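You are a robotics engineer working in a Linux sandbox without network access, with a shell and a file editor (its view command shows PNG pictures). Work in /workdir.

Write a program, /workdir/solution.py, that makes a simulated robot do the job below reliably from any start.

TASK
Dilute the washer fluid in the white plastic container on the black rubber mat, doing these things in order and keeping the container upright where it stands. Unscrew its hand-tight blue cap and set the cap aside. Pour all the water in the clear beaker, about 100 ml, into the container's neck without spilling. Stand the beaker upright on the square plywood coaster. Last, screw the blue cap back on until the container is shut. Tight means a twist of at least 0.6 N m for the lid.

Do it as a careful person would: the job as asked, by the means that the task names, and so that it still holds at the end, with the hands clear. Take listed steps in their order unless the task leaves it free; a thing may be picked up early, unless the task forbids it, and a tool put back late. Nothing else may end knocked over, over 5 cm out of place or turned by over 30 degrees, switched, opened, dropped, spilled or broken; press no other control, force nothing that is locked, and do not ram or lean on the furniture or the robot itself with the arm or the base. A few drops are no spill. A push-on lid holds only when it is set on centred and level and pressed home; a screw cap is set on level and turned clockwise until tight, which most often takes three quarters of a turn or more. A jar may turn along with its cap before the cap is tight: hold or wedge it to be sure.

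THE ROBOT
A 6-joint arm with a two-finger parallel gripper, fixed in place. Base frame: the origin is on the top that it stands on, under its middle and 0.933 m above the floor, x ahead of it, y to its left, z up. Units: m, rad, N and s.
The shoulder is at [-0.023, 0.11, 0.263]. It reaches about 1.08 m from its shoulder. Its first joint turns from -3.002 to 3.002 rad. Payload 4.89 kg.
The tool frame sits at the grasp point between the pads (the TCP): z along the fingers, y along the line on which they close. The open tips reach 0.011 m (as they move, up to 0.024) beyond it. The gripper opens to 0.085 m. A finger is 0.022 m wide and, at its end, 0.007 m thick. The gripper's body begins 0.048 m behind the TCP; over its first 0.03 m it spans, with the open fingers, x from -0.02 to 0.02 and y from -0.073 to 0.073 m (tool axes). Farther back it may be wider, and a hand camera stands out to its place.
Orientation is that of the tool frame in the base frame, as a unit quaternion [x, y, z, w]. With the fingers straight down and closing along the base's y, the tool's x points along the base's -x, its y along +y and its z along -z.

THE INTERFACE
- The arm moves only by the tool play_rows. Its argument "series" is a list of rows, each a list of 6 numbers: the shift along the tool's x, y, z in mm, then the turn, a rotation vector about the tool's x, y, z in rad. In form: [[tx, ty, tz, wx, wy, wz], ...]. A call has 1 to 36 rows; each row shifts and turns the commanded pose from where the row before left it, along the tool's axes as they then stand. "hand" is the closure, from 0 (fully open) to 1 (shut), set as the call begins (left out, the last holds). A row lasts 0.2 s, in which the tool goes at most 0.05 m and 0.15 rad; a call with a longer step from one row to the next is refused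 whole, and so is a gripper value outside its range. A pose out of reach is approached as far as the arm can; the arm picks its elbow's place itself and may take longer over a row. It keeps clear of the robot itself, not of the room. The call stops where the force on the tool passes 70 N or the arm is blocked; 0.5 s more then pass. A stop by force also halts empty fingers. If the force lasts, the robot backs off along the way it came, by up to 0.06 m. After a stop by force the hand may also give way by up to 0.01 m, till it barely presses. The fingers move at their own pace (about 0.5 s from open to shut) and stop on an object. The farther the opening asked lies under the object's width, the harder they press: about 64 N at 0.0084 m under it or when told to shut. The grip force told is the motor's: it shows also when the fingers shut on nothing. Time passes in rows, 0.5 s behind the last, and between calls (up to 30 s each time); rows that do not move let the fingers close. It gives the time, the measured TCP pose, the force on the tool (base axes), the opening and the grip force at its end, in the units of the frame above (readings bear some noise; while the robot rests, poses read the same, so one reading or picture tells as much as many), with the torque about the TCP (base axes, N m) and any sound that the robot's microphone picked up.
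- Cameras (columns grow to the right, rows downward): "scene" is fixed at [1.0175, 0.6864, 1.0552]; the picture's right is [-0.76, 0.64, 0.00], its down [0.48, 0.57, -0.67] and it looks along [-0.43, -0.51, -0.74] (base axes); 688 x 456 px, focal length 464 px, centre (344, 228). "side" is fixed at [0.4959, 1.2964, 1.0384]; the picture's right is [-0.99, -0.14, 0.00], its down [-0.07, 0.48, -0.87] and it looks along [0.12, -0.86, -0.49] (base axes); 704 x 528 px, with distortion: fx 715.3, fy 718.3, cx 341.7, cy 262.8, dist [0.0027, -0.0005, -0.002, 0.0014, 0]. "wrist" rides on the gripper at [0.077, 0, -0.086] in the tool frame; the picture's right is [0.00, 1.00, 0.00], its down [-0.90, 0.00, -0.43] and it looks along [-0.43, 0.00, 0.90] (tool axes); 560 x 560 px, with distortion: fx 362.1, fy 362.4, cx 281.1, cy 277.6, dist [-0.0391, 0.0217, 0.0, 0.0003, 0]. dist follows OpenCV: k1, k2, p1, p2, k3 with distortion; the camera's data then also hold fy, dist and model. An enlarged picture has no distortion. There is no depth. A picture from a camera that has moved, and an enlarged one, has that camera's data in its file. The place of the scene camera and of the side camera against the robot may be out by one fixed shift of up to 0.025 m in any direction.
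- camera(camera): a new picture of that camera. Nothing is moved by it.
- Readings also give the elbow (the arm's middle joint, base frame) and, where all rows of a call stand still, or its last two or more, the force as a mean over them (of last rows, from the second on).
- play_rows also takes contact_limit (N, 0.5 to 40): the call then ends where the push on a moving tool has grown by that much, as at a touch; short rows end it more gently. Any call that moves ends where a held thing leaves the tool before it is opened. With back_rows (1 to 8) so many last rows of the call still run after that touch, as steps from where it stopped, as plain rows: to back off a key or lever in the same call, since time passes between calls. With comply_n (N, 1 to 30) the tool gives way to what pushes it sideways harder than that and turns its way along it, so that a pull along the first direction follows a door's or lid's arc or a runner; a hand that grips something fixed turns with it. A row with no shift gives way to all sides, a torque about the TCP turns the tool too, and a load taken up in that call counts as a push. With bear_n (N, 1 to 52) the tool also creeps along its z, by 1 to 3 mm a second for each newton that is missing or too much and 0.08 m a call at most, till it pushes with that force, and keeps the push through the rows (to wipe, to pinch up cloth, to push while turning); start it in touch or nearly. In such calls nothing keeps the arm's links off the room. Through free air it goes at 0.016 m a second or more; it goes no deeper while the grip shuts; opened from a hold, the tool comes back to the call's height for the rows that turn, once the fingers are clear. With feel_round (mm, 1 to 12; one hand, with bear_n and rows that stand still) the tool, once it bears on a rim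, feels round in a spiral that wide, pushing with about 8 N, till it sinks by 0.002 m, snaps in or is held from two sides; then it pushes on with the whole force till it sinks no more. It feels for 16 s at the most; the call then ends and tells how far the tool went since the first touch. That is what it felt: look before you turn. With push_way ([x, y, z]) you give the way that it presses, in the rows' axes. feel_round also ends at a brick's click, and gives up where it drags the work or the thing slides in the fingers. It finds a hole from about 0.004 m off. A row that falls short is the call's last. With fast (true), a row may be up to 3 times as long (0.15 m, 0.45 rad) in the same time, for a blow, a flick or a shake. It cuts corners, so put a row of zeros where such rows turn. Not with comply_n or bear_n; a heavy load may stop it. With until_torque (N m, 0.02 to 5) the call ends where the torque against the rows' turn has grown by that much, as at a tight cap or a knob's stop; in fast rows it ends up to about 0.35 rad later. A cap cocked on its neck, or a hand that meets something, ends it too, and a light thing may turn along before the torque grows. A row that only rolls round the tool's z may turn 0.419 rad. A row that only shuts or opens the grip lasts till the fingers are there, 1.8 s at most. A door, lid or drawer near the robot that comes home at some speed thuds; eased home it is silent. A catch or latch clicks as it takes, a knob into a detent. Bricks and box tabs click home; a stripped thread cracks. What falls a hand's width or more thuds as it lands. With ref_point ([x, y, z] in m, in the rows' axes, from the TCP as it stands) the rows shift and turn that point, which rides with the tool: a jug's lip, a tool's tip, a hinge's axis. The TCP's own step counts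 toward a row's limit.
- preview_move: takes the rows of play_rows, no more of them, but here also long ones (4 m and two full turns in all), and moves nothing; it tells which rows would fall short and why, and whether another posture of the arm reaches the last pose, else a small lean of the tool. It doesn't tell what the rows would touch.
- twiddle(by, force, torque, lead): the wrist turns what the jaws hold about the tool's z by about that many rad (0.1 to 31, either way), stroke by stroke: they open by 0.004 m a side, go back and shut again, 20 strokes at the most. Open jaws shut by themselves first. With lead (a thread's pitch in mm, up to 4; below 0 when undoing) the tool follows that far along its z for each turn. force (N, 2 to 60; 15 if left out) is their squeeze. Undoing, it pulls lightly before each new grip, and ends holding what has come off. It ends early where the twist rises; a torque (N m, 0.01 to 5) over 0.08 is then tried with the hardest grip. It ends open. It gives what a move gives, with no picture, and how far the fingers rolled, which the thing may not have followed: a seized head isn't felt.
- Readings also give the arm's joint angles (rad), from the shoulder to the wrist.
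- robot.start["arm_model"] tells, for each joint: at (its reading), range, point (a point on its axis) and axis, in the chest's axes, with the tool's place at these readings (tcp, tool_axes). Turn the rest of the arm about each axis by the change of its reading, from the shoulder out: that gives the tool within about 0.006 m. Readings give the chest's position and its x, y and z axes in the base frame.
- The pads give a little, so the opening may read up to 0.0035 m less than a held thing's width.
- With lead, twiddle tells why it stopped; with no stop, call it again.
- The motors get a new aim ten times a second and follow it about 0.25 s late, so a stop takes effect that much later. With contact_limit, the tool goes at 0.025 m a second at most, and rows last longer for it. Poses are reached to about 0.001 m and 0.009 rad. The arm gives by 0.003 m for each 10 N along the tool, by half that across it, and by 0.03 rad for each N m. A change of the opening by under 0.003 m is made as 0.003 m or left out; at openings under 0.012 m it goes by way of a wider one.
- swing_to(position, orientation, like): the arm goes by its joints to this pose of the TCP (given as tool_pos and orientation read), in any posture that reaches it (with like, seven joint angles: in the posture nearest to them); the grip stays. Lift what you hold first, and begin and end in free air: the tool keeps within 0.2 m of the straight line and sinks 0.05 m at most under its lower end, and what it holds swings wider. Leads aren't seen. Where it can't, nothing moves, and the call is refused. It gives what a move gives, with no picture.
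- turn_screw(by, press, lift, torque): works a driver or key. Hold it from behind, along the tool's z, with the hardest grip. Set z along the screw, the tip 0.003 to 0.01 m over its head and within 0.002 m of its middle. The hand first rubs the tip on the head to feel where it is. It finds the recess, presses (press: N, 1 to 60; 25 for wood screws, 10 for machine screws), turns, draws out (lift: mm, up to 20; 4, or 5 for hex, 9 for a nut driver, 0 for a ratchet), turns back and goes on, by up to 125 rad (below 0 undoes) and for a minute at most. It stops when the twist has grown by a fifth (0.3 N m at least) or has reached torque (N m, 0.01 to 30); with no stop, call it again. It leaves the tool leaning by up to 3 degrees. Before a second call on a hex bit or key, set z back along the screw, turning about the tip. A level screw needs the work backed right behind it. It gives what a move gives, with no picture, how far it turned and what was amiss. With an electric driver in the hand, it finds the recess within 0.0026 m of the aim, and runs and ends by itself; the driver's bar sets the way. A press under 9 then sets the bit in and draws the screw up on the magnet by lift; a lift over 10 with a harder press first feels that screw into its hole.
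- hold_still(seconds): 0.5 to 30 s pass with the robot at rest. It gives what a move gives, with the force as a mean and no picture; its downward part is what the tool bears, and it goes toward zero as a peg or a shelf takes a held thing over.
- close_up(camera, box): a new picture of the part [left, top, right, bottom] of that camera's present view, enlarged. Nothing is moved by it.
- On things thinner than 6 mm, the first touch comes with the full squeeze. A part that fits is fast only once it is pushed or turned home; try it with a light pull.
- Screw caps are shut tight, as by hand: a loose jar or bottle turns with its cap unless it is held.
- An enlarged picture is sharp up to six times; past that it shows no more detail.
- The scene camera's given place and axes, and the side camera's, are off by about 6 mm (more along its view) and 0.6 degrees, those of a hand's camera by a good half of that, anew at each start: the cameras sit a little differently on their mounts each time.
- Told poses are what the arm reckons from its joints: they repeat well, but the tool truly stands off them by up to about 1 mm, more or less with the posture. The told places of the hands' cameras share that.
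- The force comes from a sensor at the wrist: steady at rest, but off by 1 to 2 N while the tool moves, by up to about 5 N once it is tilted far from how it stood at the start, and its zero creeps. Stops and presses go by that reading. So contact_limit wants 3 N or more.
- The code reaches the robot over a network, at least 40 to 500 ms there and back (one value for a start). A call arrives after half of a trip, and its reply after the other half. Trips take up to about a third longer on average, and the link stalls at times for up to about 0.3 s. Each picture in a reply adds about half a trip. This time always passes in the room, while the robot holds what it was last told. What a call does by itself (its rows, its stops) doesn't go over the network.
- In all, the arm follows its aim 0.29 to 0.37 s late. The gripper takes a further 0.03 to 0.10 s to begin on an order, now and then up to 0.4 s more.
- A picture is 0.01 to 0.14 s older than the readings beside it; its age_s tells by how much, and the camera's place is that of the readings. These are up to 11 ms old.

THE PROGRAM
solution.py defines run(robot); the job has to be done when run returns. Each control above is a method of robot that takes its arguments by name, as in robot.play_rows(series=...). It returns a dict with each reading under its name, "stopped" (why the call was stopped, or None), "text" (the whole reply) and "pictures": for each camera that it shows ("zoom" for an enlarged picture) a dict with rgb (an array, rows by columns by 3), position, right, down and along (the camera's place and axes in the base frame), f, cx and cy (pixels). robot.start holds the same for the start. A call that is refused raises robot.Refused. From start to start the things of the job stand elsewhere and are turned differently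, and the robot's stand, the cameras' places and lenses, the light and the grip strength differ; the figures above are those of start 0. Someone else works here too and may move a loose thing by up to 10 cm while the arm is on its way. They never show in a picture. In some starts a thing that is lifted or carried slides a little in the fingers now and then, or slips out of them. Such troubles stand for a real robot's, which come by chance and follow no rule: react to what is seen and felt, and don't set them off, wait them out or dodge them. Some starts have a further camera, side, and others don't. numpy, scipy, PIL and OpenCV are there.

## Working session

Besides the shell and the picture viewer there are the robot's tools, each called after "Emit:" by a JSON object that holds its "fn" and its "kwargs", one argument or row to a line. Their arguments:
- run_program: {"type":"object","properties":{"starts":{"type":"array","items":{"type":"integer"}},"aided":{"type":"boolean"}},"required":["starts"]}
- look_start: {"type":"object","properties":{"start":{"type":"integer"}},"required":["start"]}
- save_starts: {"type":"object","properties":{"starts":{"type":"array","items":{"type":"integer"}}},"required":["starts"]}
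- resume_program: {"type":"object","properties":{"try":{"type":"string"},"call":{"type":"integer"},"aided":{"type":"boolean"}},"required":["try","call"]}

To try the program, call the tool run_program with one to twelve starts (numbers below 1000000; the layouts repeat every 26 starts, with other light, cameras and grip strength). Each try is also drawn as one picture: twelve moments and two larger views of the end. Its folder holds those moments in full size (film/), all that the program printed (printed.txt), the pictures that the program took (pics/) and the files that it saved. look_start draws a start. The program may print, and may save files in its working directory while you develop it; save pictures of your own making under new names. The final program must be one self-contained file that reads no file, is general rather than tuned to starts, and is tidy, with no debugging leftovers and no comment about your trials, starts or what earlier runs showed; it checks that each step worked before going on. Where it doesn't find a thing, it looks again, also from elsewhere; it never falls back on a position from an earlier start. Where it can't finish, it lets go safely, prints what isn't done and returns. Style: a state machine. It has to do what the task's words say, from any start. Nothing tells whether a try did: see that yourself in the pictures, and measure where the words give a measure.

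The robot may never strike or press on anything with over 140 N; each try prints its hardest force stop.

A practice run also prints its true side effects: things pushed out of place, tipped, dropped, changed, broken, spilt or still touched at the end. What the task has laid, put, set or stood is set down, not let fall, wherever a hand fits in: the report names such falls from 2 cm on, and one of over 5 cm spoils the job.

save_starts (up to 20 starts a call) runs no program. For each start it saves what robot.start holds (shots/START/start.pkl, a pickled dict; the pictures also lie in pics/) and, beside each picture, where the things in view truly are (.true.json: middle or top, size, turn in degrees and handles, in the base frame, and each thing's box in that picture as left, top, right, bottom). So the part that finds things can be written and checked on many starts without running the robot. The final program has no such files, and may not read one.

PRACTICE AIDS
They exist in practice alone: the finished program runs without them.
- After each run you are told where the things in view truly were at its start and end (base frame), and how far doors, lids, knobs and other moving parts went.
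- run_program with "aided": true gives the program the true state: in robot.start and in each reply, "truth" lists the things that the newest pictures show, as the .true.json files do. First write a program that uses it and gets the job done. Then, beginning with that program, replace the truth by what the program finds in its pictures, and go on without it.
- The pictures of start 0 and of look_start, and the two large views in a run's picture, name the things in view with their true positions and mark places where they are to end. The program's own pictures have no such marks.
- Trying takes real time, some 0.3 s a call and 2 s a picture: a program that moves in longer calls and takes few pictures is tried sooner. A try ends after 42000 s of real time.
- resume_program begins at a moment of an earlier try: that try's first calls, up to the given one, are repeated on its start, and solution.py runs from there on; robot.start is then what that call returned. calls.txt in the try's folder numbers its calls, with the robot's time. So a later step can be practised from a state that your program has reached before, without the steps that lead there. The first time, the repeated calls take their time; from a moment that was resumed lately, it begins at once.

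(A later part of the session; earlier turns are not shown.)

```bash
cd /workdir/dev; cat p0_head.py p1_model.py p2_plan.py
```

```text
"""Dilute the washer fluid: uncap the container, pour the beaker's water in, stand the beaker
on the coaster and screw the cap back on.

The file runs from the bottom layer up: geometry, a model of the arm and the room, planning,
vision, motion, and last the state machine that does the job. Units are m, rad, N and s, and
places are in the base frame unless a comment says otherwise.
"""
import itertools
from collections import Counter
from collections.abc import Callable
from contextlib import suppress
from dataclasses import dataclass, replace
from enum import Enum, auto
from functools import partial

import cv2
import numpy as np
from scipy import ndimage, optimize
from scipy.sparse.csgraph import dijkstra
from scipy.spatial.transform import Rotation

# Sizes of the things of the job.
MAT_TOP, MAT_LENGTH, MAT_WIDTH = 0.016, 0.93, 0.5
JUG_RADIUS, SHOULDER_APEX, SHOULDER_SLOPE = 0.102, 0.296, 0.55
NECK_RADIUS, NECK_TOP = 0.0215, 0.299
CAP_RADIUS, CAP_HEIGHT, CAP_TOP = 0.024, 0.022, 0.303
BEAKER_RADIUS, BEAKER_HEIGHT, SPOUT_RADIUS = 0.035, 0.095, 0.0395
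COASTER_SIDE, COASTER_TOP = 0.09, 0.024
CAP_WIDTH, BEAKER_WIDTH = 2 * CAP_RADIUS, 2 * BEAKER_RADIUS
FULL_OPENING, CAP_OPENING = 0.085, 0.066

UP = np.array([0.0, 0.0, 1.0])


# ------------------------------------------------------------------------------------ geometry

def unit(v):
    return v / np.maximum(np.linalg.norm(v, axis=-1, keepdims=True), 1e-12)


def dot(a, b):
    return np.sum(a * b, axis=-1)


def wrap(angle):
    return (angle + np.pi) % (2 * np.pi) - np.pi


def heading(angle):
    """Level unit vector(s) at this angle from the base's x."""
    angle = np.asarray(angle, float)
    return np.stack([np.cos(angle), np.sin(angle), np.zeros_like(angle)], axis=-1)


def at_height(place, z):
    return np.array([place[0], place[1], z])


def apart(a, b):
    """Level distance."""
    return np.linalg.norm((a - b)[..., :2], axis=-1)


def settled(known, seen, tolerance):
    """The known place, unless the one just seen shows that the thing has been moved."""
    return known if apart(known, seen) < tolerance else seen


def frame(position=(0.0, 0.0, 0.0), turn=(0.0, 0.0, 0.0)):
    """4 x 4 pose(s) from position(s) and rotation vector(s)."""
    position, turn = np.broadcast_arrays(np.asarray(position, float), np.asarray(turn, float))
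    pose = np.zeros(position.shape[:-1] + (4, 4))
    rotations = Rotation.from_rotvec(np.array(turn).reshape(-1, 3)).as_matrix()
    pose[..., :3, :3] = rotations.reshape(position.shape[:-1] + (3, 3))
    pose[..., :3, 3] = position
    pose[..., 3, 3] = 1.0
    return pose


def about(axis, angle):
    return np.asarray(angle, float)[..., None] * np.eye(3)[axis]


def tool_pose(position, azimuth, pitch, roll=0.0):
    """Fingers along the azimuth, pitched down; the camera is on top (or ahead) at roll 0."""
    return (frame(position, about(2, azimuth)) @ frame(turn=about(1, np.pi / 2 + np.asarray(pitch)))
            @ frame(turn=about(2, np.pi + np.asarray(roll))))


def shifted(pose, shift):
    return frame(shift) @ pose


def carry_points(pose, points):
    """Points given in the frame(s) of pose, expressed in the parent frame."""
    return points @ np.swapaxes(pose[..., :3, :3], -1, -2) + pose[..., None, :3, 3]


def difference(a, b):
    """Shift and rotation vector that lead from pose a to pose b, in a's axes."""
    step = np.linalg.inv(a) @ b
    return step[:3, 3], Rotation.from_matrix(step[:3, :3]).as_rotvec()


def straight(a, b, step=0.01, turn_step=0.05):
    """Poses on the straight way from a (left out) to b."""
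    shift, turn = difference(a, b)
    count = int(max(np.linalg.norm(shift) / step, np.linalg.norm(turn) / turn_step)) + 1
    share = np.arange(1, count + 1)[:, None] / count
    return a @ frame(share * shift, share * turn)


def circle(radius, z, count):
    return radius * heading(np.arange(count) * 2 * np.pi / count) + z * UP


def segment_distance(points, a, b):
    span = b - a
    share = np.clip(dot(points - a, span) / dot(span, span), 0.0, 1.0)
    return np.linalg.norm(points - a - share[..., None] * span, axis=-1)


# ------------------------------------------------------------------------ the arm and the room

def hand_balls(opening):
    """Balls (x, y, z, radius; tool frame) that cover the hand at this opening."""
    half = opening / 2
    tip = 0.011 + 0.26 * (FULL_OPENING - opening)
    balls = [(0, 0, -0.088, 0.036), (0, 0, -0.12, 0.04), (-0.042, 0, -0.105, 0.03),
             (0.083, 0, -0.1, 0.023), (0.055, 0, -0.118, 0.012)]
    for side in (1, -1):
        balls += [(x, side * (half + 0.004), tip - back, 0.005)
                  for x in (-0.007, 0.007) for back in (0.004, 0.016, 0.028)]
        balls += [(x, side * (half + out), tip - 0.047, 0.011) for x in (-0.007, 0.007) for out in (0.008, 0.022)]
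        balls += [(0, side * (half / 2 + 0.039), -0.058, 0.016), (0, side * 0.055, -0.085, 0.018),
                  (0, side * 0.028, -0.07, 0.021)]
    return np.array(balls)


def cap_rims(margin=0.0):
    """Points on the cap's upper and lower edge, from the middle of its top."""
    return np.vstack([circle(CAP_RADIUS + margin, z, 48) for z in (margin, -CAP_HEIGHT - margin)])


def cap_balls(pose):
    """Balls that fill a cap whose top has this pose."""
    points = carry_points(pose, circle(CAP_RADIUS - CAP_HEIGHT / 2, -CAP_HEIGHT / 2, 8))
    return np.column_stack([points, np.full(len(points), CAP_HEIGHT / 2 + 0.002)])


def beaker_balls(pose):
    """Small balls on the wall of a beaker whose foot has this pose."""
    rings = [circle(BEAKER_RADIUS, z, 16) for z in np.linspace(0.0, BEAKER_HEIGHT, 6)]
    points = carry_points(pose, np.vstack(rings))
    return np.column_stack([points, np.full(len(points), 0.001)])


class Arm:
    """Kinematics of the six-joint arm, with the sizes that the robot tells.

    Joint vectors hold the six joints that move. The elbow stays up and the wrist is never flipped.
    """
    MOVING = [0, 1, 3, 4, 5, 6]

    def __init__(self, start):
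        model = start["arm_model"]
        point, axis = np.array(model["point"]), np.array(model["axis"])
        self.shoulder = point[0] + np.array(start["chest position"])
        self.upper = np.linalg.norm(np.cross(point[3] - point[1], axis[1]))
        self.fore = np.linalg.norm(np.cross(point[4] - point[3], axis[1]))
        self.upper_side, self.fore_side, self.hand_side = (point[[1, 4, 5]] - point[0]) @ axis[1]
        self.wrist_link = (point[5] - point[6]) @ axis[5]
        self.hand_length = (np.array(model["tcp"]) - point[5]) @ axis[6]
        self.low, self.high = np.array(model["range"])[self.MOVING].T + [[0.06], [-0.06]]
        # Keep the elbow from swinging out behind, from locking straight and from folding up.
        self.low[1], self.low[2], self.high[2] = -0.6, 0.25, 2.62

    def bearing(self, place):
        return np.arctan2(place[1] - self.shoulder[1], place[0] - self.shoulder[0])

    def joints(self, poses):
        """Joint angles for the poses; NaN where the arm cannot or should not go."""
        x, z = poses[..., :3, 0], poses[..., :3, 2]
        centre = poses[..., :3, 3] - self.hand_length * z - self.shoulder
        with np.errstate(invalid="ignore"):
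            base = (np.arctan2(centre[..., 1], centre[..., 0])
                    - np.arcsin(self.hand_side / np.hypot(centre[..., 0], centre[..., 1])))
            out, side = heading(base), heading(base + np.pi / 2)
            link = unit(np.cross(z, side))
            reach = centre - self.wrist_link * link
            ahead, above = dot(reach, out), reach[..., 2]
            elbow = np.arccos((ahead ** 2 + above ** 2 - self.upper ** 2 - self.fore ** 2)
                              / (2 * self.upper * self.fore))
            lift = np.arctan2(ahead, above) - np.arctan2(self.fore * np.sin(elbow),
                                                         self.upper + self.fore * np.cos(elbow))
            middle = (self.low[3] + self.high[3]) / 2
            bend = wrap(lift + elbow + np.pi / 2 - np.arctan2(dot(link, out), link[..., 2]) - middle) + middle
            q = np.stack([base, lift, elbow, bend, np.arccos(dot(z, side)),
                          np.arctan2(-dot(x, np.cross(z, link)), -dot(x, link))], axis=-1)
        return np.where(self.allowed(q)[..., None], q, np.nan)

    def allowed(self, q):
        return np.all((q >= self.low) & (q <= self.high), axis=-1) & (np.sin(q[..., 4]) > 0.3)

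    def chain(self, q):
        """Tool pose(s), and the links as (one end, other end, radius)."""
        out, side = heading(q[..., 0]), heading(q[..., 0] + np.pi / 2)

        def leaning(angle):
            return np.sin(angle)[..., None] * out + np.cos(angle)[..., None] * UP

        elbow = self.shoulder + self.upper * leaning(q[..., 1])
        reach = elbow + self.fore * leaning(q[..., 1] + q[..., 2])
        link = leaning(q[..., 1] + q[..., 2] - q[..., 3] + np.pi / 2)
        knuckle = reach + self.hand_side * side
        centre = knuckle + self.wrist_link * link
        z = np.cos(q[..., 4:5]) * side + np.sin(q[..., 4:5]) * np.cross(side, link)
        x = -np.cos(q[..., 5:6]) * link - np.sin(q[..., 5:6]) * np.cross(z, link)
        pose = np.zeros(q.shape[:-1] + (4, 4))
        pose[..., :3, :] = np.stack([x, np.cross(z, x), z, centre + self.hand_length * z], axis=-1)
        pose[..., 3, 3] = 1.0
        links = [(self.shoulder + self.upper_side * side, elbow + self.upper_side * side, 0.058),
                 (elbow + (self.upper_side + 0.02) * side, elbow, 0.064),
                 (elbow + self.fore_side * side, reach + self.fore_side * side, 0.046),
                 (reach - 0.015 * side, knuckle, 0.044),
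                 (knuckle - 0.025 * link, centre, 0.044),
                 (centre - 0.025 * z, centre + 0.095 * z, 0.043)]
        return pose, links

    def gap(self, q, room, balls):
        """Least distance of the arm and the hand's balls from the room and from the arm itself."""
        gaps = np.full(q.shape[:-1], -1.0)
        valid = self.allowed(q)
        if not valid.any():
            return gaps
        pose, links = self.chain(q[valid])
        points, radii = [], []
        for (a, b, radius), count in zip(links, (6, 3, 10, 4, 4, 4)):
            points.append(a[:, None] + np.linspace(0, 1, count)[:, None] * (b - a)[:, None])
            radii.append(np.full(count, radius))
        points.append(carry_points(pose, balls[:, :3]))
        radii.append(balls[:, 3])
        least = (room.distance(np.hstack(points)) - np.hstack(radii)).min(axis=1)
        column = (at_height(self.shoulder, 0.0), self.shoulder + 0.02 * UP, 0.085)
        post = (np.array([-0.1, -0.17, 0.0]), np.array([-0.1, -0.17, 1.5]), 0.035)
        for (a, b, radius), first in ((column, 3), (post, 0), (links[0], 3), (links[2], 6)):
            spacing = segment_distance(np.hstack(points[first:]), a[..., None, :], b[..., None, :])
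            least = np.minimum(least, (spacing - np.hstack(radii[first:])).min(axis=1) - radius - 0.015)
        gaps[valid] = least
        return gaps


@dataclass(frozen=True)
class Mat:
    """The rubber mat; `back` is the bearing from its middle to the wall behind it."""
    middle: np.ndarray
    back: float

    def local(self, points):
        """Distances from the middle toward the wall, and along it."""
        offset = points[..., :2] - self.middle[:2]
        return offset @ heading(self.back)[:2], offset @ heading(self.back + np.pi / 2)[:2]

    def inset(self, points):
        across, along = self.local(points)
        return np.minimum(MAT_WIDTH / 2 - np.abs(across), MAT_LENGTH / 2 - np.abs(along))

    def grid(self, step, beyond):
        """Places all over the mat, and this far beyond its three open edges."""
        across = np.arange(-MAT_WIDTH / 2 - beyond, MAT_WIDTH / 2 + min(beyond, 0.0), step)
        along = np.arange(-MAT_LENGTH / 2 - beyond, MAT_LENGTH / 2 + beyond, step)
        return carry_points(frame(self.middle, about(2, self.back)), floor_grid(across, along, 0.0).reshape(-1, 3))


@dataclass(frozen=True)
class Room:
    """What the arm has to keep clear of. `stands` lists (place, radius, top) of lower things."""
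    mat: Mat
    jug: np.ndarray
    stands: tuple = ()
    wall_doubt: float = 0.0
    floor: float = MAT_TOP

    @property
    def without_jug(self):
        return replace(self, jug=np.full(3, 9.0))

    def without(self, place):
        return replace(self, stands=tuple(stand for stand in self.stands if apart(stand[0], place) > 0))

    def jug_distance(self, points):
        radius, z = np.hypot(points[..., 0] - self.jug[0], points[..., 1] - self.jug[1]), points[..., 2]
        shoulder = (z - SHOULDER_APEX + SHOULDER_SLOPE * radius) / np.hypot(1, SHOULDER_SLOPE)
        neck = np.hypot(np.maximum(radius - NECK_RADIUS, 0), np.maximum(z - NECK_TOP, 0))
        return np.minimum(np.maximum(radius - JUG_RADIUS, shoulder), neck)

    def hides(self, points, eye):
        """Whether the container stands between each of these low points and the eye."""
        reach = np.clip((CAP_TOP - points[:, 2:]) / np.maximum(eye[2] - points[:, 2:], 0.01), 0.0, 1.0)
        on_the_way = points + np.linspace(0.0, 1.0, 16)[:, None, None] * reach * (eye - points)
        return (self.jug_distance(on_the_way).min(axis=0) < 0.003) & (points[:, 2] < SHOULDER_APEX - 0.05)

    def distance(self, points):
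        x, y, z = np.moveaxis(points, -1, 0)
        across, _ = self.mat.local(points)
        wall = MAT_WIDTH / 2 - across - self.wall_doubt
        aisle = np.maximum(across + MAT_WIDTH / 2 + 0.12, z - 0.14)
        plate = np.maximum(np.maximum(np.abs(x) - 0.15, np.abs(y + 0.045) - 0.18), z - 0.11)
        least = np.minimum.reduce([z - self.floor, wall, aisle, plate, self.jug_distance(points)])
        for place, radius, top in self.stands:
            least = np.minimum(least, np.maximum(np.hypot(x - place[0], y - place[1]) - radius, z - top))
        return least


# ------------------------------------------------------------------------------------ planning

TRAVEL_GAP = 0.022                          # kept from everything on free ways
WORK_GAP = 0.012                            # kept while reaching for or setting down a thing
POUR_GAP = 0.007                            # kept between the container and the beaker or hand
BACK_OFF = 0.075                            # length of the straight way in to the beaker and out again
LIFT = 0.05
LIP_SHORT = 0.007                           # the lip stays this far short of the neck's middle
TILTS = np.radians(np.arange(0, 106, 3))
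FLOWING = TILTS > np.radians(56)
STROKE_STEP = 0.1
JOINT_WEIGHTS = np.array([1.0, 1.0, 0.7, 0.4, 0.4, 0.15])


def roadmap(start, goal, between, samples, distance):
    """Joint path from start to goal by way of the samples; between(a, b) is None where blocked."""
    direct = between(start, goal)
    if direct is not None:
        return direct
    nodes = np.vstack([start, goal, samples()])
    cost = distance(nodes[:, None], nodes[None]) + 0.15
    cost[0, 1] = 0.0
    known = {}
    for _ in range(400):
        before = dijkstra(cost, indices=0, return_predecessors=True)[1]
        if before[1] < 0:
            break
        order = [1]
        while order[0] != 0:
            order.insert(0, before[order[0]])
        for edge in zip(order, order[1:]):
            if edge not in known:
                known[edge] = between(nodes[edge[0]], nodes[edge[1]])
            if known[edge] is None:
                cost[edge] = 0.0
                break
        else:
            return np.vstack([known[edge] for edge in zip(order, order[1:])])
    return None


def joint_distance(a, b):
    return np.linalg.norm((a - b) * JOINT_WEIGHTS, axis=-1)


def free_route(arm, room, balls, start, goal):
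    """Joint path between two tool poses, or None."""
    def between(a, b):
        path = np.linspace(a, b, int(joint_distance(a, b) / 0.012) + 2)
        return path if arm.gap(path, room, balls).min() >= need else None

    def samples():
        rng = np.random.default_rng(0)
        q = ends[0] + rng.random((1500, 1)) * (ends[1] - ends[0])
        q += rng.normal(size=q.shape) * [0.45, 0.5, 0.5, 0.75, 0.6, 0.6] * rng.random((1500, 1))
        return q[arm.gap(q, room, balls) > TRAVEL_GAP + 0.01][:120]

    ends = arm.joints(np.array([start, goal]))
    need = min(TRAVEL_GAP, arm.gap(ends, room, balls).min() - 0.002)
    return roadmap(ends[0], ends[1], between, samples, joint_distance) if need > -0.02 else None


@dataclass(frozen=True)
class Hold:
    """How the beaker sits in the hand, which takes it from the side with the camera underneath.

    `beaker` is the pose of its foot in the tool frame, x pointing away from the wrist, and
    `spout` is the bearing of the spout on it.
    """
    beaker: np.ndarray
    spout: float = 0.0

    @classmethod
    def pitched(cls, pitch):
        depth = min(0.045, (0.045 - BEAKER_RADIUS * np.cos(pitch)) / np.sin(pitch))
        tool = tool_pose((BEAKER_HEIGHT - depth) * UP, 0.0, pitch, np.pi) @ frame([0, 0, -0.003])
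        return cls(np.linalg.inv(tool))

    @property
    def balls(self):
        return np.vstack([hand_balls(BEAKER_WIDTH), beaker_balls(self.beaker)])

    def upright(self, foot, yaw):
        """Tool pose(s) that put the beaker upright on this spot."""
        return frame(foot, about(2, yaw)) @ np.linalg.inv(self.beaker)


def carry_route(arm, room, hold, start, goal):
    """Joint path between two tool poses on which the beaker stays upright, or None."""
    balls = hold.balls

    def node(pose):
        foot = pose @ hold.beaker
        place, bearing = foot[:3, 3], arm.bearing(foot[:3, 3])
        return np.array([bearing, np.linalg.norm((place - arm.shoulder)[:2]), place[2],
                         np.arctan2(foot[1, 0], foot[0, 0]) - bearing])

    def joints(nodes):
        feet = at_height(arm.shoulder, 0.0) + nodes[:, 1:2] * heading(nodes[:, 0]) + nodes[:, 2:3] * UP
        return arm.joints(hold.upright(feet, nodes[:, 0] + nodes[:, 3]))

    def span(a, b):
        return np.concatenate([(b - a)[..., :3], wrap(b - a)[..., 3:]], axis=-1)

    def distance(a, b):
        return np.linalg.norm(span(a, b) * [0.8, 1.0, 1.0, 0.25], axis=-1)

    def between(a, b):
        path = joints(np.linspace(a, a + span(a, b), int(distance(a, b) / 0.01) + 2))
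        smooth = np.abs(np.diff(path, axis=0)).max() < 0.3
        return path if smooth and arm.gap(path, room, balls).min() >= need else None

    def samples():
        rng = np.random.default_rng(0)
        low, high = np.minimum(*ends) - [0.4, 0.2, 0, 0], np.maximum(*ends) + [0.4, 0.1, 0.15, 0]
        nodes = rng.uniform([*low[:3], -np.pi], [*high[:3], np.pi], (1500, 4))
        return nodes[arm.gap(joints(nodes), room, balls) > TRAVEL_GAP + 0.01][:120]

    ends = np.array([node(start), node(goal)])
    need = min(TRAVEL_GAP, arm.gap(joints(ends), room, balls).min() - 0.002)
    return roadmap(ends[0], ends[1], between, samples, distance) if need > 0 else None


def path_gap(arm, room, balls, poses):
    """Least gap along each of the paths (last axis of the poses); -1 for one the arm can't follow."""
    q = arm.joints(poses)
    smooth = np.abs(np.diff(q, axis=-2)).max(axis=(-1, -2)) < 0.5
    gaps = np.full(smooth.shape, -1.0)
    gaps[smooth] = arm.gap(q[smooth], room, balls).min(axis=-1)
    return gaps


def standing_yaws(arm, room, hold, foot):
    """(gap, yaw) of the ways to take or leave the beaker on this spot, the roomiest first."""
    yaws = arm.bearing(foot) + np.radians(np.arange(-180, 180, 7.5))
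    there = hold.upright(foot, yaws)[:, None]
    way_in = there @ frame(about(2, np.linspace(-BACK_OFF, 0.0, 3)))
    way_up = frame(about(2, np.linspace(0.0, LIFT, 2))) @ there
    gaps = path_gap(arm, room, hand_balls(FULL_OPENING), np.concatenate([way_in, way_up], axis=1))
    return sorted(((gap, yaw) for gap, yaw in zip(gaps, yaws) if gap >= WORK_GAP), reverse=True)


class Pour:
    """Tilting the held beaker about one point of its rim, `side` being that point's bearing on it."""

    def __init__(self, room, hold, side):
        self.room, self.hold, self.side = room, hold, side
        lip = (SPOUT_RADIUS if side == hold.spout else BEAKER_RADIUS) * heading(side) + BEAKER_HEIGHT * UP
        self.from_lip = np.linalg.inv(hold.beaker @ frame(lip, about(2, side)))
        self.neck = at_height(room.jug, NECK_TOP)
        # At each tilt the lip comes as low as the container's shoulder and neck allow.
        balls, rises = hold.balls, np.arange(0.01, 0.13, 0.002)
        points = carry_points(self.poses(0.0, TILTS, 0.0), balls[:, :3])
        gaps = (room.jug_distance(points + rises[:, None, None, None] * UP) - balls[:, 3]).min(axis=-1)
        needed = POUR_GAP + np.where(FLOWING, 0.0, 0.015 * (1 - TILTS / TILTS[FLOWING][0]))
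        lowest = np.where(gaps < needed, rises[:, None] + 0.002, rises[0]).max(axis=0)
        self.rises = np.maximum.accumulate(lowest[::-1])[::-1]
        self.fall = self.rises[FLOWING].mean()

    def poses(self, azimuth, tilts, rises=None):
        rises = np.interp(tilts, TILTS, self.rises) if rises is None else rises
        lips = np.asarray(rises)[..., None] * UP - [LIP_SHORT, 0.0, 0.0]
        return frame(self.neck, about(2, azimuth)) @ frame(lips, about(1, tilts)) @ self.from_lip

    def gaps(self, arm, azimuths):
        """Room that the arm has in pouring toward each azimuth. The rises keep the hand off the container."""
        poses = self.poses(azimuths[:, None], TILTS[[*range(0, len(TILTS), 3), -1]])
        return np.minimum(path_gap(arm, self.room, np.array([[0.0, 0.0, -0.12, 0.04]]), poses),
                          path_gap(arm, self.room.without_jug, self.hold.balls, poses))


def pouring_sides(spout):
    """(cost, side): the water leaves by the spout, or else by plain rim well away from it."""
    sides = [(abs(spout) / 2, spout)] if abs(spout) < np.radians(70) else []
    return sorted(sides + [(1.0 + abs(side) / 2, side) for side in np.radians(np.arange(-75, 76, 15))
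                           if abs(wrap(side - spout)) > np.radians(55)])


def plan_pour(arm, room, hold, side, start):
    """(pour, azimuth, route to its first pose) for pouring over this side, or None."""
    pour, azimuths = Pour(room, hold, side), np.radians(np.arange(0, 360, 10))
    if pour.fall > 0.03:
        return None
    gaps, firsts = pour.gaps(arm, azimuths), pour.poses(azimuths, 0.0)
    merit = np.minimum(gaps, 0.04) - 0.01 * joint_distance(arm.joints(firsts), arm.joints(start))
    for index in sorted(np.flatnonzero(gaps >= WORK_GAP), key=lambda k: -merit[k])[:4]:
        route = carry_route(arm, room, hold, start, firsts[index])
        if route is not None:
            return pour, azimuths[index], route
    return None


def beaker_grasps(arm, room, foot, spout, coaster, pouring):
    """Yield (hold, yaw) for taking the beaker so that the rest of its way is open, the best first."""
    options = []
    for pitch in np.radians([30, 40, 50, 60, 70, 80]):
        hold = Hold.pitched(pitch)
        on_coaster = standing_yaws(arm, room, hold, coaster)
        for gap, yaw in standing_yaws(arm, room, hold, foot):
            side_of_spout = wrap(spout - yaw)
            cost = (abs(pitch - np.radians(45)) + 60 * max(0.035 - gap, 0.0)
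                    + (40 * max(0.03 - on_coaster[0][0], 0.0) if on_coaster else 5.0)
                    + 2.0 * (np.radians(70) < abs(side_of_spout) < np.radians(125)))
            options += [(cost + extra, replace(hold, spout=side_of_spout), yaw, side)
                        for extra, side in (pouring_sides(side_of_spout) if pouring else [(0.0, None)])]
    hopeless = []
    for _, hold, yaw, side in sorted(options, key=lambda option: option[0]):
        if pouring:
            kind = (round(hold.beaker[0, 0], 2), round(side / np.radians(15)), side == hold.spout)
            if kind in hopeless or not plan_pour(arm, room, hold, side, hold.upright(foot + LIFT * UP, yaw)):
                hopeless.append(kind)
                continue
        yield hold, yaw


def turning_range(arm, room, top):
    """Tool poses, straight down and in clockwise order, for the longest free stroke on the cap."""
    poses = tool_pose(top, arm.bearing(top), np.pi / 2, np.arange(-31, 63) * STROKE_STEP)
    q = arm.joints(poses)
    gaps = arm.gap(q, room.without_jug, hand_balls(CAP_OPENING))
    gaps[1:][np.abs(np.diff(q[:, 5])) > 1.0] = -1.0
    for length in range(32, 9, -2):
        least = np.lib.stride_tricks.sliding_window_view(gaps, length).min(axis=1)
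        if least.max() >= WORK_GAP + 0.005:
            return poses[least.argmax():least.argmax() + length]
    return None


def viewpoints(arm, room, balls, mount, poses, target, slope, now):
    """Of these tool poses, those with a free sight of the target, the best first.

    The best look down at about this slope, have room around them and lie near the pose `now`.
    """
    poses = poses.reshape(-1, 4, 4)
    lines, q = (poses @ mount)[:, :3, 3] - target, arm.joints(poses)
    cost = 4 * np.abs(np.arcsin(unit(lines)[:, 2]) - slope) + joint_distance(q, arm.joints(now))
    on_the_way = target + np.linspace(0.0, 1.0, 16)[:, None, None] * lines
    hidden = (room.jug_distance(on_the_way).min(axis=0) < 0.04) & (target[2] < SHOULDER_APEX - 0.05)
    order = np.argsort(cost + 2 * hidden)[:min(600, np.isfinite(cost).sum())]
    gaps = arm.gap(q[order], room, balls)
    cost = (cost + 2 * hidden)[order] + 20 * np.maximum(0.05 - gaps, 0.0)
    return poses[order[[k for k in np.argsort(cost) if gaps[k] > TRAVEL_GAP]]]
```

```bash
cd /workdir/dev; cat p5_motion.py p6_job.py
```

```text
# -------------------------------------------------------------------------------------- motion

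class Trouble(Exception):
    """A step did not work out."""


class NoWay(Trouble):
    """The arm can't get where it is wanted; nothing has moved."""


class Driver:
    """Moves the arm through poses, and keeps the latest readings."""
    MOST_ROWS = 36

    def __init__(self, robot):
        self.robot = robot
        self.arm = Arm(robot.start)
        self.reading = robot.start
        self.aim = self.pose
        self.zero_force, self.zero_torque = np.zeros(3), np.zeros(3)
        self.knocks = 0                     # calls that the robot stopped at its force limit

    @property
    def pose(self):
        return frame(self.reading["tool_pos"], Rotation.from_quat(self.reading["orientation"]).as_rotvec())

    @property
    def joints(self):
        return np.array(self.reading["joint angles"])[Arm.MOVING]

    @property
    def width(self):
        return self.reading["width"]

    @property
    def force(self):
        return np.array(self.reading.get("mean force", self.reading["ft_force"])) - self.zero_force

    @property
    def torque(self):
        return np.array(self.reading["wrist_torque"]) - self.zero_torque

    def grips(self, width):
        return abs(self.width - width) < 0.005

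    def tare(self):
        """Count the force and the torque from what they are now, at rest."""
        self.rest(0.5)
        self.zero_force, self.zero_torque = self.zero_force + self.force, self.zero_torque + self.torque

    def steps(self, rows, **options):
        """Play rows (m and rad) from wherever the tool is; later moves start from where they end."""
        series = np.array(rows, float) * [1000, 1000, 1000, 1, 1, 1]
        self.reading = self.robot.play_rows(series=series.tolist(), **options)
        self.aim = self.pose
        self.knocks += "passed its limit" in (self.reading["stopped"] or "")

    def nudge(self, distance):
        """A small step along the fingers."""
        self.steps([[0, 0, distance, 0, 0, 0]] + [[0] * 6] * 3)

    def roll(self, angle, pace=0.2, **options):
        count = int(abs(angle) / pace) + 1
        self.steps([[0, 0, 0, 0, 0, angle / count]] * count, **options)

    def twist(self, angle, pace, **options):
        """Turn what is gripped about the fingers' axis, first giving way to any push from the side.

        Gives the angle that the tool really turned.
        """
        before, count = self.pose, int(abs(angle) / pace) + 1
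        give = np.clip(0.0002 * (self.force @ before[:3, :3])[:2], -0.0015, 0.0015)
        self.steps([[*give, 0, 0, 0, 0]] + [[0] * 6] * 3 + [[0, 0, 0, 0, 0, angle / count]] * count, **options)
        return difference(before, self.pose)[1][2]

    def play(self, poses, **options):
        """One call through these poses. False if it was stopped or fell short."""
        self.steps([np.concatenate(difference(a, b)) for a, b in zip([self.aim, *poses[:-1]], poses)], **options)
        shift, turn = difference(poses[-1], self.pose)
        arrived = not self.reading["stopped"] and np.linalg.norm(shift) < 0.008 and np.linalg.norm(turn) < 0.06
        # Rows add to the commanded pose, which is not told: let its estimate follow the readings.
        if arrived:
            self.aim = poses[-1] @ frame(0.25 * shift, 0.25 * turn)
        return arrived

    def follow(self, poses, speed=0.035, turning=0.1, **options):
        """Go along closely spaced poses, easing in and out; the speeds are per row."""
        poses = np.concatenate([self.aim[None], poses])
        steps = [difference(a, b) for a, b in zip(poses, poses[1:])]
        effort = np.cumsum([0.0] + [max(np.linalg.norm(shift) / speed, np.linalg.norm(turn) / turning, 1e-6)
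                                    for shift, turn in steps])
        calls = int(effort[-1] / (self.MOST_ROWS - 4)) + 1
        for part in range(calls):
            count = int(effort[-1] / calls) + 4
            pace = np.minimum(np.minimum(np.arange(count) + 1, count - np.arange(count)), 4)
            marks = np.interp((part + np.cumsum(pace) / pace.sum()) * effort[-1] / calls, effort, np.arange(len(poses)))
            rows = []
            for mark in marks:
                index = min(int(mark), len(steps) - 1)
                rows.append(poses[index] @ frame(*((mark - index) * np.array(steps[index]))))
            if not self.play(rows, **options):
                return False
        return True

    def move(self, poses, **options):
        if not self.follow(poses, **options):
            raise Trouble(f"the arm did not arrive ({self.reading['stopped'] or 'it fell short'})")

    def line(self, pose, **options):
        self.move(straight(self.aim, pose), **options)

    def route(self, path, **options):
        self.move(self.arm.chain(path)[0], **options)

    def grip(self, opening):
        self.reading = self.robot.play_rows(series=[[0.0] * 6], hand=float(1 - opening / FULL_OPENING))

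    def rest(self, seconds):
        self.reading = self.robot.hold_still(seconds=seconds)


# ------------------------------------------------------------------------------------- the job

GRIP_ABOVE_CAP = 0.003                      # the TCP stands this far over the top of a gripped cap
CAP_IN_HAND = frame([0, 0, GRIP_ABOVE_CAP], about(0, np.pi))
LOOSE_CAP_TOP, LYING_CAP_TOP = CAP_TOP + 0.003, MAT_TOP + CAP_HEIGHT
OVER_CAP = 0.05
HOLD_DOWN = 22                              # keeps the container from turning along with a tight cap
TIGHT_TORQUE = 0.95
LEAST_THREAD, MOST_THREAD = 2.5, 4 * np.pi  # a cap that runs true is snug somewhere between these turns
SAFE_TILT, FLOW_START, POUR_END = np.radians(47), np.radians(56), TILTS[-1]
LEAST_WATER = 0.5                           # weight that a pour takes off the hand


class Bench:
    """What is known of the things on the bench, and the looking and reaching that all steps use."""

    def __init__(self, robot):
        self.robot = robot
        self.driver = Driver(robot)
        self.arm = self.driver.arm
        self.first_pose = self.driver.pose
        self.mount = np.linalg.inv(self.first_pose) @ View(robot.start["pictures"]["wrist"]).pose
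        self.mount_error = np.zeros(6)
        self.mat, self.wall_doubt = None, 0.04
        self.jug = self.beaker = self.coaster = None    # where they stand, if known and not held
        self.spout = 0.0                                # bearing of the standing beaker's spout
        self.cap = None                                 # the top of the cap while it lies aside
        self.hold = self.grasp = None                   # the beaker in the hand: now, and as it was taken
        self.holds_cap = False
        self.misses = 0

    @property
    def room(self):
        stands = [(self.beaker, SPOUT_RADIUS, COASTER_TOP + BEAKER_HEIGHT),
                  (self.coaster, COASTER_SIDE / np.sqrt(2), COASTER_TOP),
                  (self.cap, CAP_RADIUS, LYING_CAP_TOP)]
        return Room(self.mat, self.jug, tuple(s for s in stands if s[0] is not None), self.wall_doubt)

    @property
    def balls(self):
        if self.hold is not None:
            return self.hold.balls
        hand = hand_balls(self.driver.width)
        return np.vstack([hand, cap_balls(CAP_IN_HAND)]) if self.holds_cap else hand

    @property
    def hulls(self):
        hulls = hand_hulls(self.driver.width)
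        if self.hold is not None:
            hulls.append(beaker_balls(self.hold.beaker)[:, :3])
        if self.holds_cap:
            hulls.append(carry_points(CAP_IN_HAND, cap_rims(0.003)))
        return hulls

    # Looking

    def picture(self, hulls=None):
        self.driver.rest(0.5)
        picture = self.robot.camera(camera="wrist")["pictures"]["wrist"]
        return View(picture, self.driver.pose, hulls or self.hulls).correct(self.mount_error)

    def look(self, target, distance, slope, earlier=(), rays=None):
        """Picture of the target from about this far and this steeply, away from earlier views."""
        if rays is None:
            rays = View(self.robot.start["pictures"]["wrist"], self.first_pose, self.hulls).clear_rays()
        if self.hold is not None:
            turns = self.hold.upright(np.zeros(3), np.radians(np.arange(0, 360, 10)))
        else:
            azimuth, pitch, roll = np.radians(np.mgrid[0:360:30, 50:91:20, 0:360:30]).reshape(3, -1)
            turns, rays = tool_pose(np.zeros(3), azimuth, pitch, roll), rays[len(rays) // 2:][:1]
        turns[:, :3, 3] = target
        sights = carry_points(self.mount, np.vstack([rays * distance * scale for scale in (1.0, 1.2)]))
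        poses = (turns[:, None] @ frame(-sights)).reshape(-1, 4, 4)
        for view in earlier:
            poses = poses[np.linalg.norm((poses @ self.mount)[:, :3, 3] - view.position, axis=-1) > 0.4 * distance]
        # While the beaker stands somewhere, the hand stays above its height: it may have been moved.
        room = self.room if self.hold is not None else replace(self.room, floor=MAT_TOP + BEAKER_HEIGHT)
        self.go_to_first(viewpoints(self.arm, room, self.balls, self.mount, poses, target,
                                    np.radians(slope), self.driver.aim))
        return self.picture()

    def overview(self, earlier=()):
        """Pictures that cover the mat."""
        along = heading(self.mat.back + np.pi / 2)
        targets = [self.mat.middle + share * MAT_LENGTH * along for share in (-0.3, 0.0, 0.3)]
        if apart(targets[0], self.driver.aim[:3, 3]) > apart(targets[-1], self.driver.aim[:3, 3]):
            targets.reverse()
        views = []
        for target in targets:
            with suppress(NoWay):
                views.append(self.look(target, 0.48, 65, earlier))
        return views

    def locate(self, name, find, guess, distance, slope, aim_above=0.0):
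        """Pose of a thing and the close view that shows it. Where it isn't at the guess, the mat is searched."""
        close, wide = [], []
        for _ in range(8):
            if guess is None:
                wide = self.overview(wide)
                found = find(wide)
            else:
                close.append(self.look(guess + aim_above * UP, distance, slope, close[-2:]))
                found = find(close[-1:])
                if found is not None and apart(found[:3, 3], guess) < 0.04:
                    return found, close[-1]
                if found is None and len(close) == 1:
                    continue
            guess = None if found is None else found[:3, 3]
        raise Trouble(f"the {name} is not to be found")

    def finder(self, solid, z):
        return lambda views: solid.find(views, self.room, z)

    def beaker_in(self, views):
        return find_beaker(views, self.room, self.coaster)

    def locate_beaker(self):
        """Find the beaker in two views together, which the small spout needs."""
        first, view = self.locate("beaker", self.beaker_in, self.beaker, 0.26, 65, BEAKER_HEIGHT / 2)
        self.beaker = first[:3, 3]
        found = self.beaker_in([view, self.look(self.beaker + BEAKER_HEIGHT / 2 * UP, 0.26, 65, [view])])
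        found = first if found is None else found
        self.beaker, self.spout = found[:3, 3], np.arctan2(found[1, 0], found[0, 0])

    def locate_coaster(self):
        found, _ = self.locate("coaster", self.finder(COASTER, COASTER_TOP), self.coaster, 0.3, 75)
        # With the beaker in the hand the view is a slanting one, and less exact.
        self.coaster = settled(self.coaster, found[:3, 3], 0.0 if self.hold is None else 0.01)

    def locate_jug(self, find):
        found, _ = self.locate("container's top", find, at_height(self.jug, NECK_TOP), 0.2, 60)
        self.jug = settled(self.jug, found[:3, 3], 0.004)

    def locate_cap(self):
        self.cap = self.locate("cap", self.finder(CAP, LYING_CAP_TOP), self.cap, 0.25, 70)[0][:3, 3]

    def still_there(self, found, place):
        """Whether a last look, from where the hand hides much, confirms the place of a thing.

        A miss counts against it, unless it comes again after the thing was looked for anew.
        """
        self.misses = self.misses + 1 if found is None else 0
        return self.misses % 2 == 0 if found is None else apart(found[:3, 3], place) < 0.012

    def see_hold(self):
        """Note how the beaker sits in the fingers by now."""
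        self.check_grip(BEAKER_WIDTH)
        hold = beaker_in_hand(self.picture(hand_hulls(self.driver.width)[:1]), self.grasp)
        if hold is None:
            raise Trouble("the beaker is not to be seen in the fingers")
        self.hold = hold

    def check_hold(self):
        self.see_hold()
        shift, turn = difference(self.grasp.beaker, self.hold.beaker)
        if abs(shift[2]) > 0.012 or np.linalg.norm(shift) > 0.018 or np.linalg.norm(turn) > 0.18:
            raise Trouble("the beaker has slid in the fingers")

    def check_grip(self, width):
        if not self.driver.grips(width):
            raise Trouble("the fingers do not hold what they should")

    # Reaching

    def way_to(self, pose):
        if self.hold is not None:
            return carry_route(self.arm, self.room, self.hold, self.driver.aim, pose)
        return free_route(self.arm, self.room, self.balls, self.driver.aim, pose)

    def travel(self, route):
        self.driver.route(route, **({} if self.hold is None else {"speed": 0.025, "turning": 0.08}))

    def go_to_first(self, poses):
        """Go to the first of these poses to which a way is free, and return it."""
        for pose in poses[:8]:
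            route = self.way_to(pose)
            if route is not None:
                self.travel(route)
                return pose
        raise NoWay("there is no free way for the arm")

    def rise_clear(self):
        """Lift what is held straight off whatever it is near."""
        if self.arm.gap(self.driver.joints[None], self.room, self.balls)[0] < TRAVEL_GAP:
            self.driver.line(shifted(self.driver.aim, LIFT * UP), speed=0.008)

    def get_clear(self):
        """Draw the empty hand back from whatever is near it, and open it."""
        driver = self.driver
        is_shut = driver.width < 0.02
        if not is_shut:
            driver.grip(FULL_OPENING)
        back, up = driver.aim @ frame([0, 0, -BACK_OFF]), shifted(driver.aim, BACK_OFF * UP)
        room = replace(self.room.without_jug, stands=(), floor=-1.0)
        for pose in (up, back) if is_shut else (back, up):
            way = straight(driver.aim, pose)
            if path_gap(self.arm, room, self.balls, way[None])[0] > 0:
                driver.follow(way, speed=0.01, contact_limit=10)
                break
        driver.grip(FULL_OPENING)

    def free_spots(self):
        """Places on the mat well away from every thing; open, near ones that are easy to reach come first."""
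        spots = self.mat.grid(0.04, -0.07)
        space = np.min([apart(spots, self.jug) - JUG_RADIUS]
                       + [apart(spots, place) - radius for place, radius, _ in self.room.stands], axis=0)
        merit = (np.minimum(space, 0.22) - 0.2 * np.abs(apart(spots, self.arm.shoulder) - 0.6)
                 - 0.1 * apart(spots, self.driver.aim[:3, 3]) + np.minimum(self.mat.inset(spots), 0.12))
        return spots[[k for k in np.argsort(-merit) if space[k] > 0.08]]

    def touch_down(self, pose, width):
        """Lower the held thing of this width till it is borne. Gives how far above the pose that was."""
        driver = self.driver
        driver.tare()
        for _ in range(4):
            over = shifted(pose, min(driver.aim[2, 3] - pose[2, 3], 0.03) * UP)
            way = np.concatenate([straight(driver.aim, over), straight(over, shifted(pose, -0.02 * UP))])
            if driver.follow(way, speed=0.003, turning=0.03, contact_limit=4):
                break
            self.check_grip(width)
            height = driver.pose[2, 3] - pose[2, 3]
            driver.follow([shifted(driver.aim, -0.0017 * UP)])
            driver.rest(0.5)
            if driver.force[2] > 2.0 or np.linalg.norm(driver.force) > 6.0:
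                return height
        raise Trouble("nothing bears what was to be set down")

    # Handling the beaker

    def carry_over(self, foot):
        """Bring the beaker over this spot, and give the pose in which it stands there."""
        yaws = np.array([yaw for _, yaw in standing_yaws(self.arm, self.room, self.hold, foot)])
        return self.go_to_first(self.hold.upright(foot + LIFT * UP, yaws)) @ self.hold.beaker

    def put_beaker(self, above, z):
        """Stand the beaker down from this pose of its foot, on ground at height z, and let go."""
        driver, foot = self.driver, at_height(above[:3, 3], z)
        pose = self.hold.upright(foot, np.arctan2(above[1, 0], above[0, 0]))
        self.touch_down(pose, BEAKER_WIDTH)
        driver.grip(FULL_OPENING)
        self.beaker, self.hold = foot, None
        driver.line(driver.aim @ frame([0, 0, -BACK_OFF]), speed=0.01)

    def tip(self, pour, azimuth):
        """Tilt the beaker over the neck till it is past level, and right it again whatever happens."""
        driver, rise = self.driver, LIFT
        try:
            driver.move(pour.poses(azimuth, np.linspace(0, SAFE_TILT, 25)[1:]), speed=0.01, turning=0.05)
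            self.check_hold()
            fitted = Pour(self.room, self.hold, pour.side)
            if fitted.gaps(self.arm, np.array([azimuth]))[0] < WORK_GAP / 3:
                raise Trouble("there is no room to pour as the beaker sits now")
            pour = fitted
            driver.move(pour.poses(azimuth, np.linspace(SAFE_TILT, FLOW_START, 5)), speed=0.01, turning=0.05)
            # One even sweep: a stream that starts and stops dribbles down the glass.
            if not driver.play(pour.poses(azimuth, np.linspace(FLOW_START, POUR_END, driver.MOST_ROWS + 1)[1:])):
                raise Trouble("the pour was cut short")
            driver.rest(2.0)
            rise = 0.0
        finally:
            if driver.grips(BEAKER_WIDTH):
                tilt = np.arccos(np.clip((driver.aim @ pour.hold.beaker)[2, 2], -1, 1))
                way_back = shifted(pour.poses(azimuth, np.linspace(tilt, 0, 50)), rise * UP)
                driver.move(way_back, speed=0.01, turning=0.08)
        driver.rest(2.0)

    # Handling the cap

    def cap_poses(self, top, room):
        """Tool poses that hold the cap's top on this place, with room above them, the best first."""
        poses = frame(top, about(2, np.radians(np.arange(0, 360, 15)))) @ np.linalg.inv(CAP_IN_HAND)
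        ways = frame(about(2, np.array([0.0, OVER_CAP]))) @ poses[:, None]
        gaps = path_gap(self.arm, replace(room, floor=-1.0), hand_balls(FULL_OPENING), ways)
        cost = joint_distance(self.arm.joints(poses), self.driver.joints) + 20 * np.maximum(0.05 - gaps, 0.0)
        return poses[[k for k in np.argsort(cost) if gaps[k] >= WORK_GAP]]

    def go_over(self, poses):
        """Go to stand over the first of these poses to which a way is free, and return that one."""
        return shifted(self.go_to_first(shifted(poses, OVER_CAP * UP)), -OVER_CAP * UP)

    def reach_cap(self, poses, tolerance):
        """Bring the open fingers round the cap from above, after a last look at it."""
        pose = self.go_over(poses)
        top = (pose @ CAP_IN_HAND)[:3, 3]
        found = CAP.find([self.picture()], self.room, top[2])
        if found is None or apart(found[:3, 3], top) > 0.015:
            raise Trouble("the cap is not under the hand")
        self.driver.line(shifted(pose, settled(top, found[:3, 3], tolerance) - top), speed=0.008, contact_limit=6)

    def reach_cap_on_jug(self, z, end):
        """Bring the fingers round the cap at this end of the widest stroke, and give the stroke's angle."""
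        stroke = turning_range(self.arm, self.room, at_height(self.jug, z + GRIP_ABOVE_CAP))
        if stroke is None:
            raise NoWay("the hand has no room to turn the cap")
        self.reach_cap(stroke[[end]], 0.003)
        return STROKE_STEP * (len(stroke) - 1)

    def grip_cap(self):
        self.driver.tare()
        self.driver.grip(0.0)
        self.check_grip(CAP_WIDTH)

    def cap_comes_off(self):
        """Pull lightly, and lower the hand again if the thread still holds."""
        for step in range(1, 6):
            self.driver.nudge(-0.0015)
            if self.driver.force[2] < -5.0:
                self.driver.nudge(0.0015 * step)
                return False
        return True

    def let_go_of_cap(self):
        self.driver.grip(CAP_OPENING)
        self.holds_cap = False
        self.driver.line(shifted(self.driver.aim, OVER_CAP * UP), speed=0.01)
```

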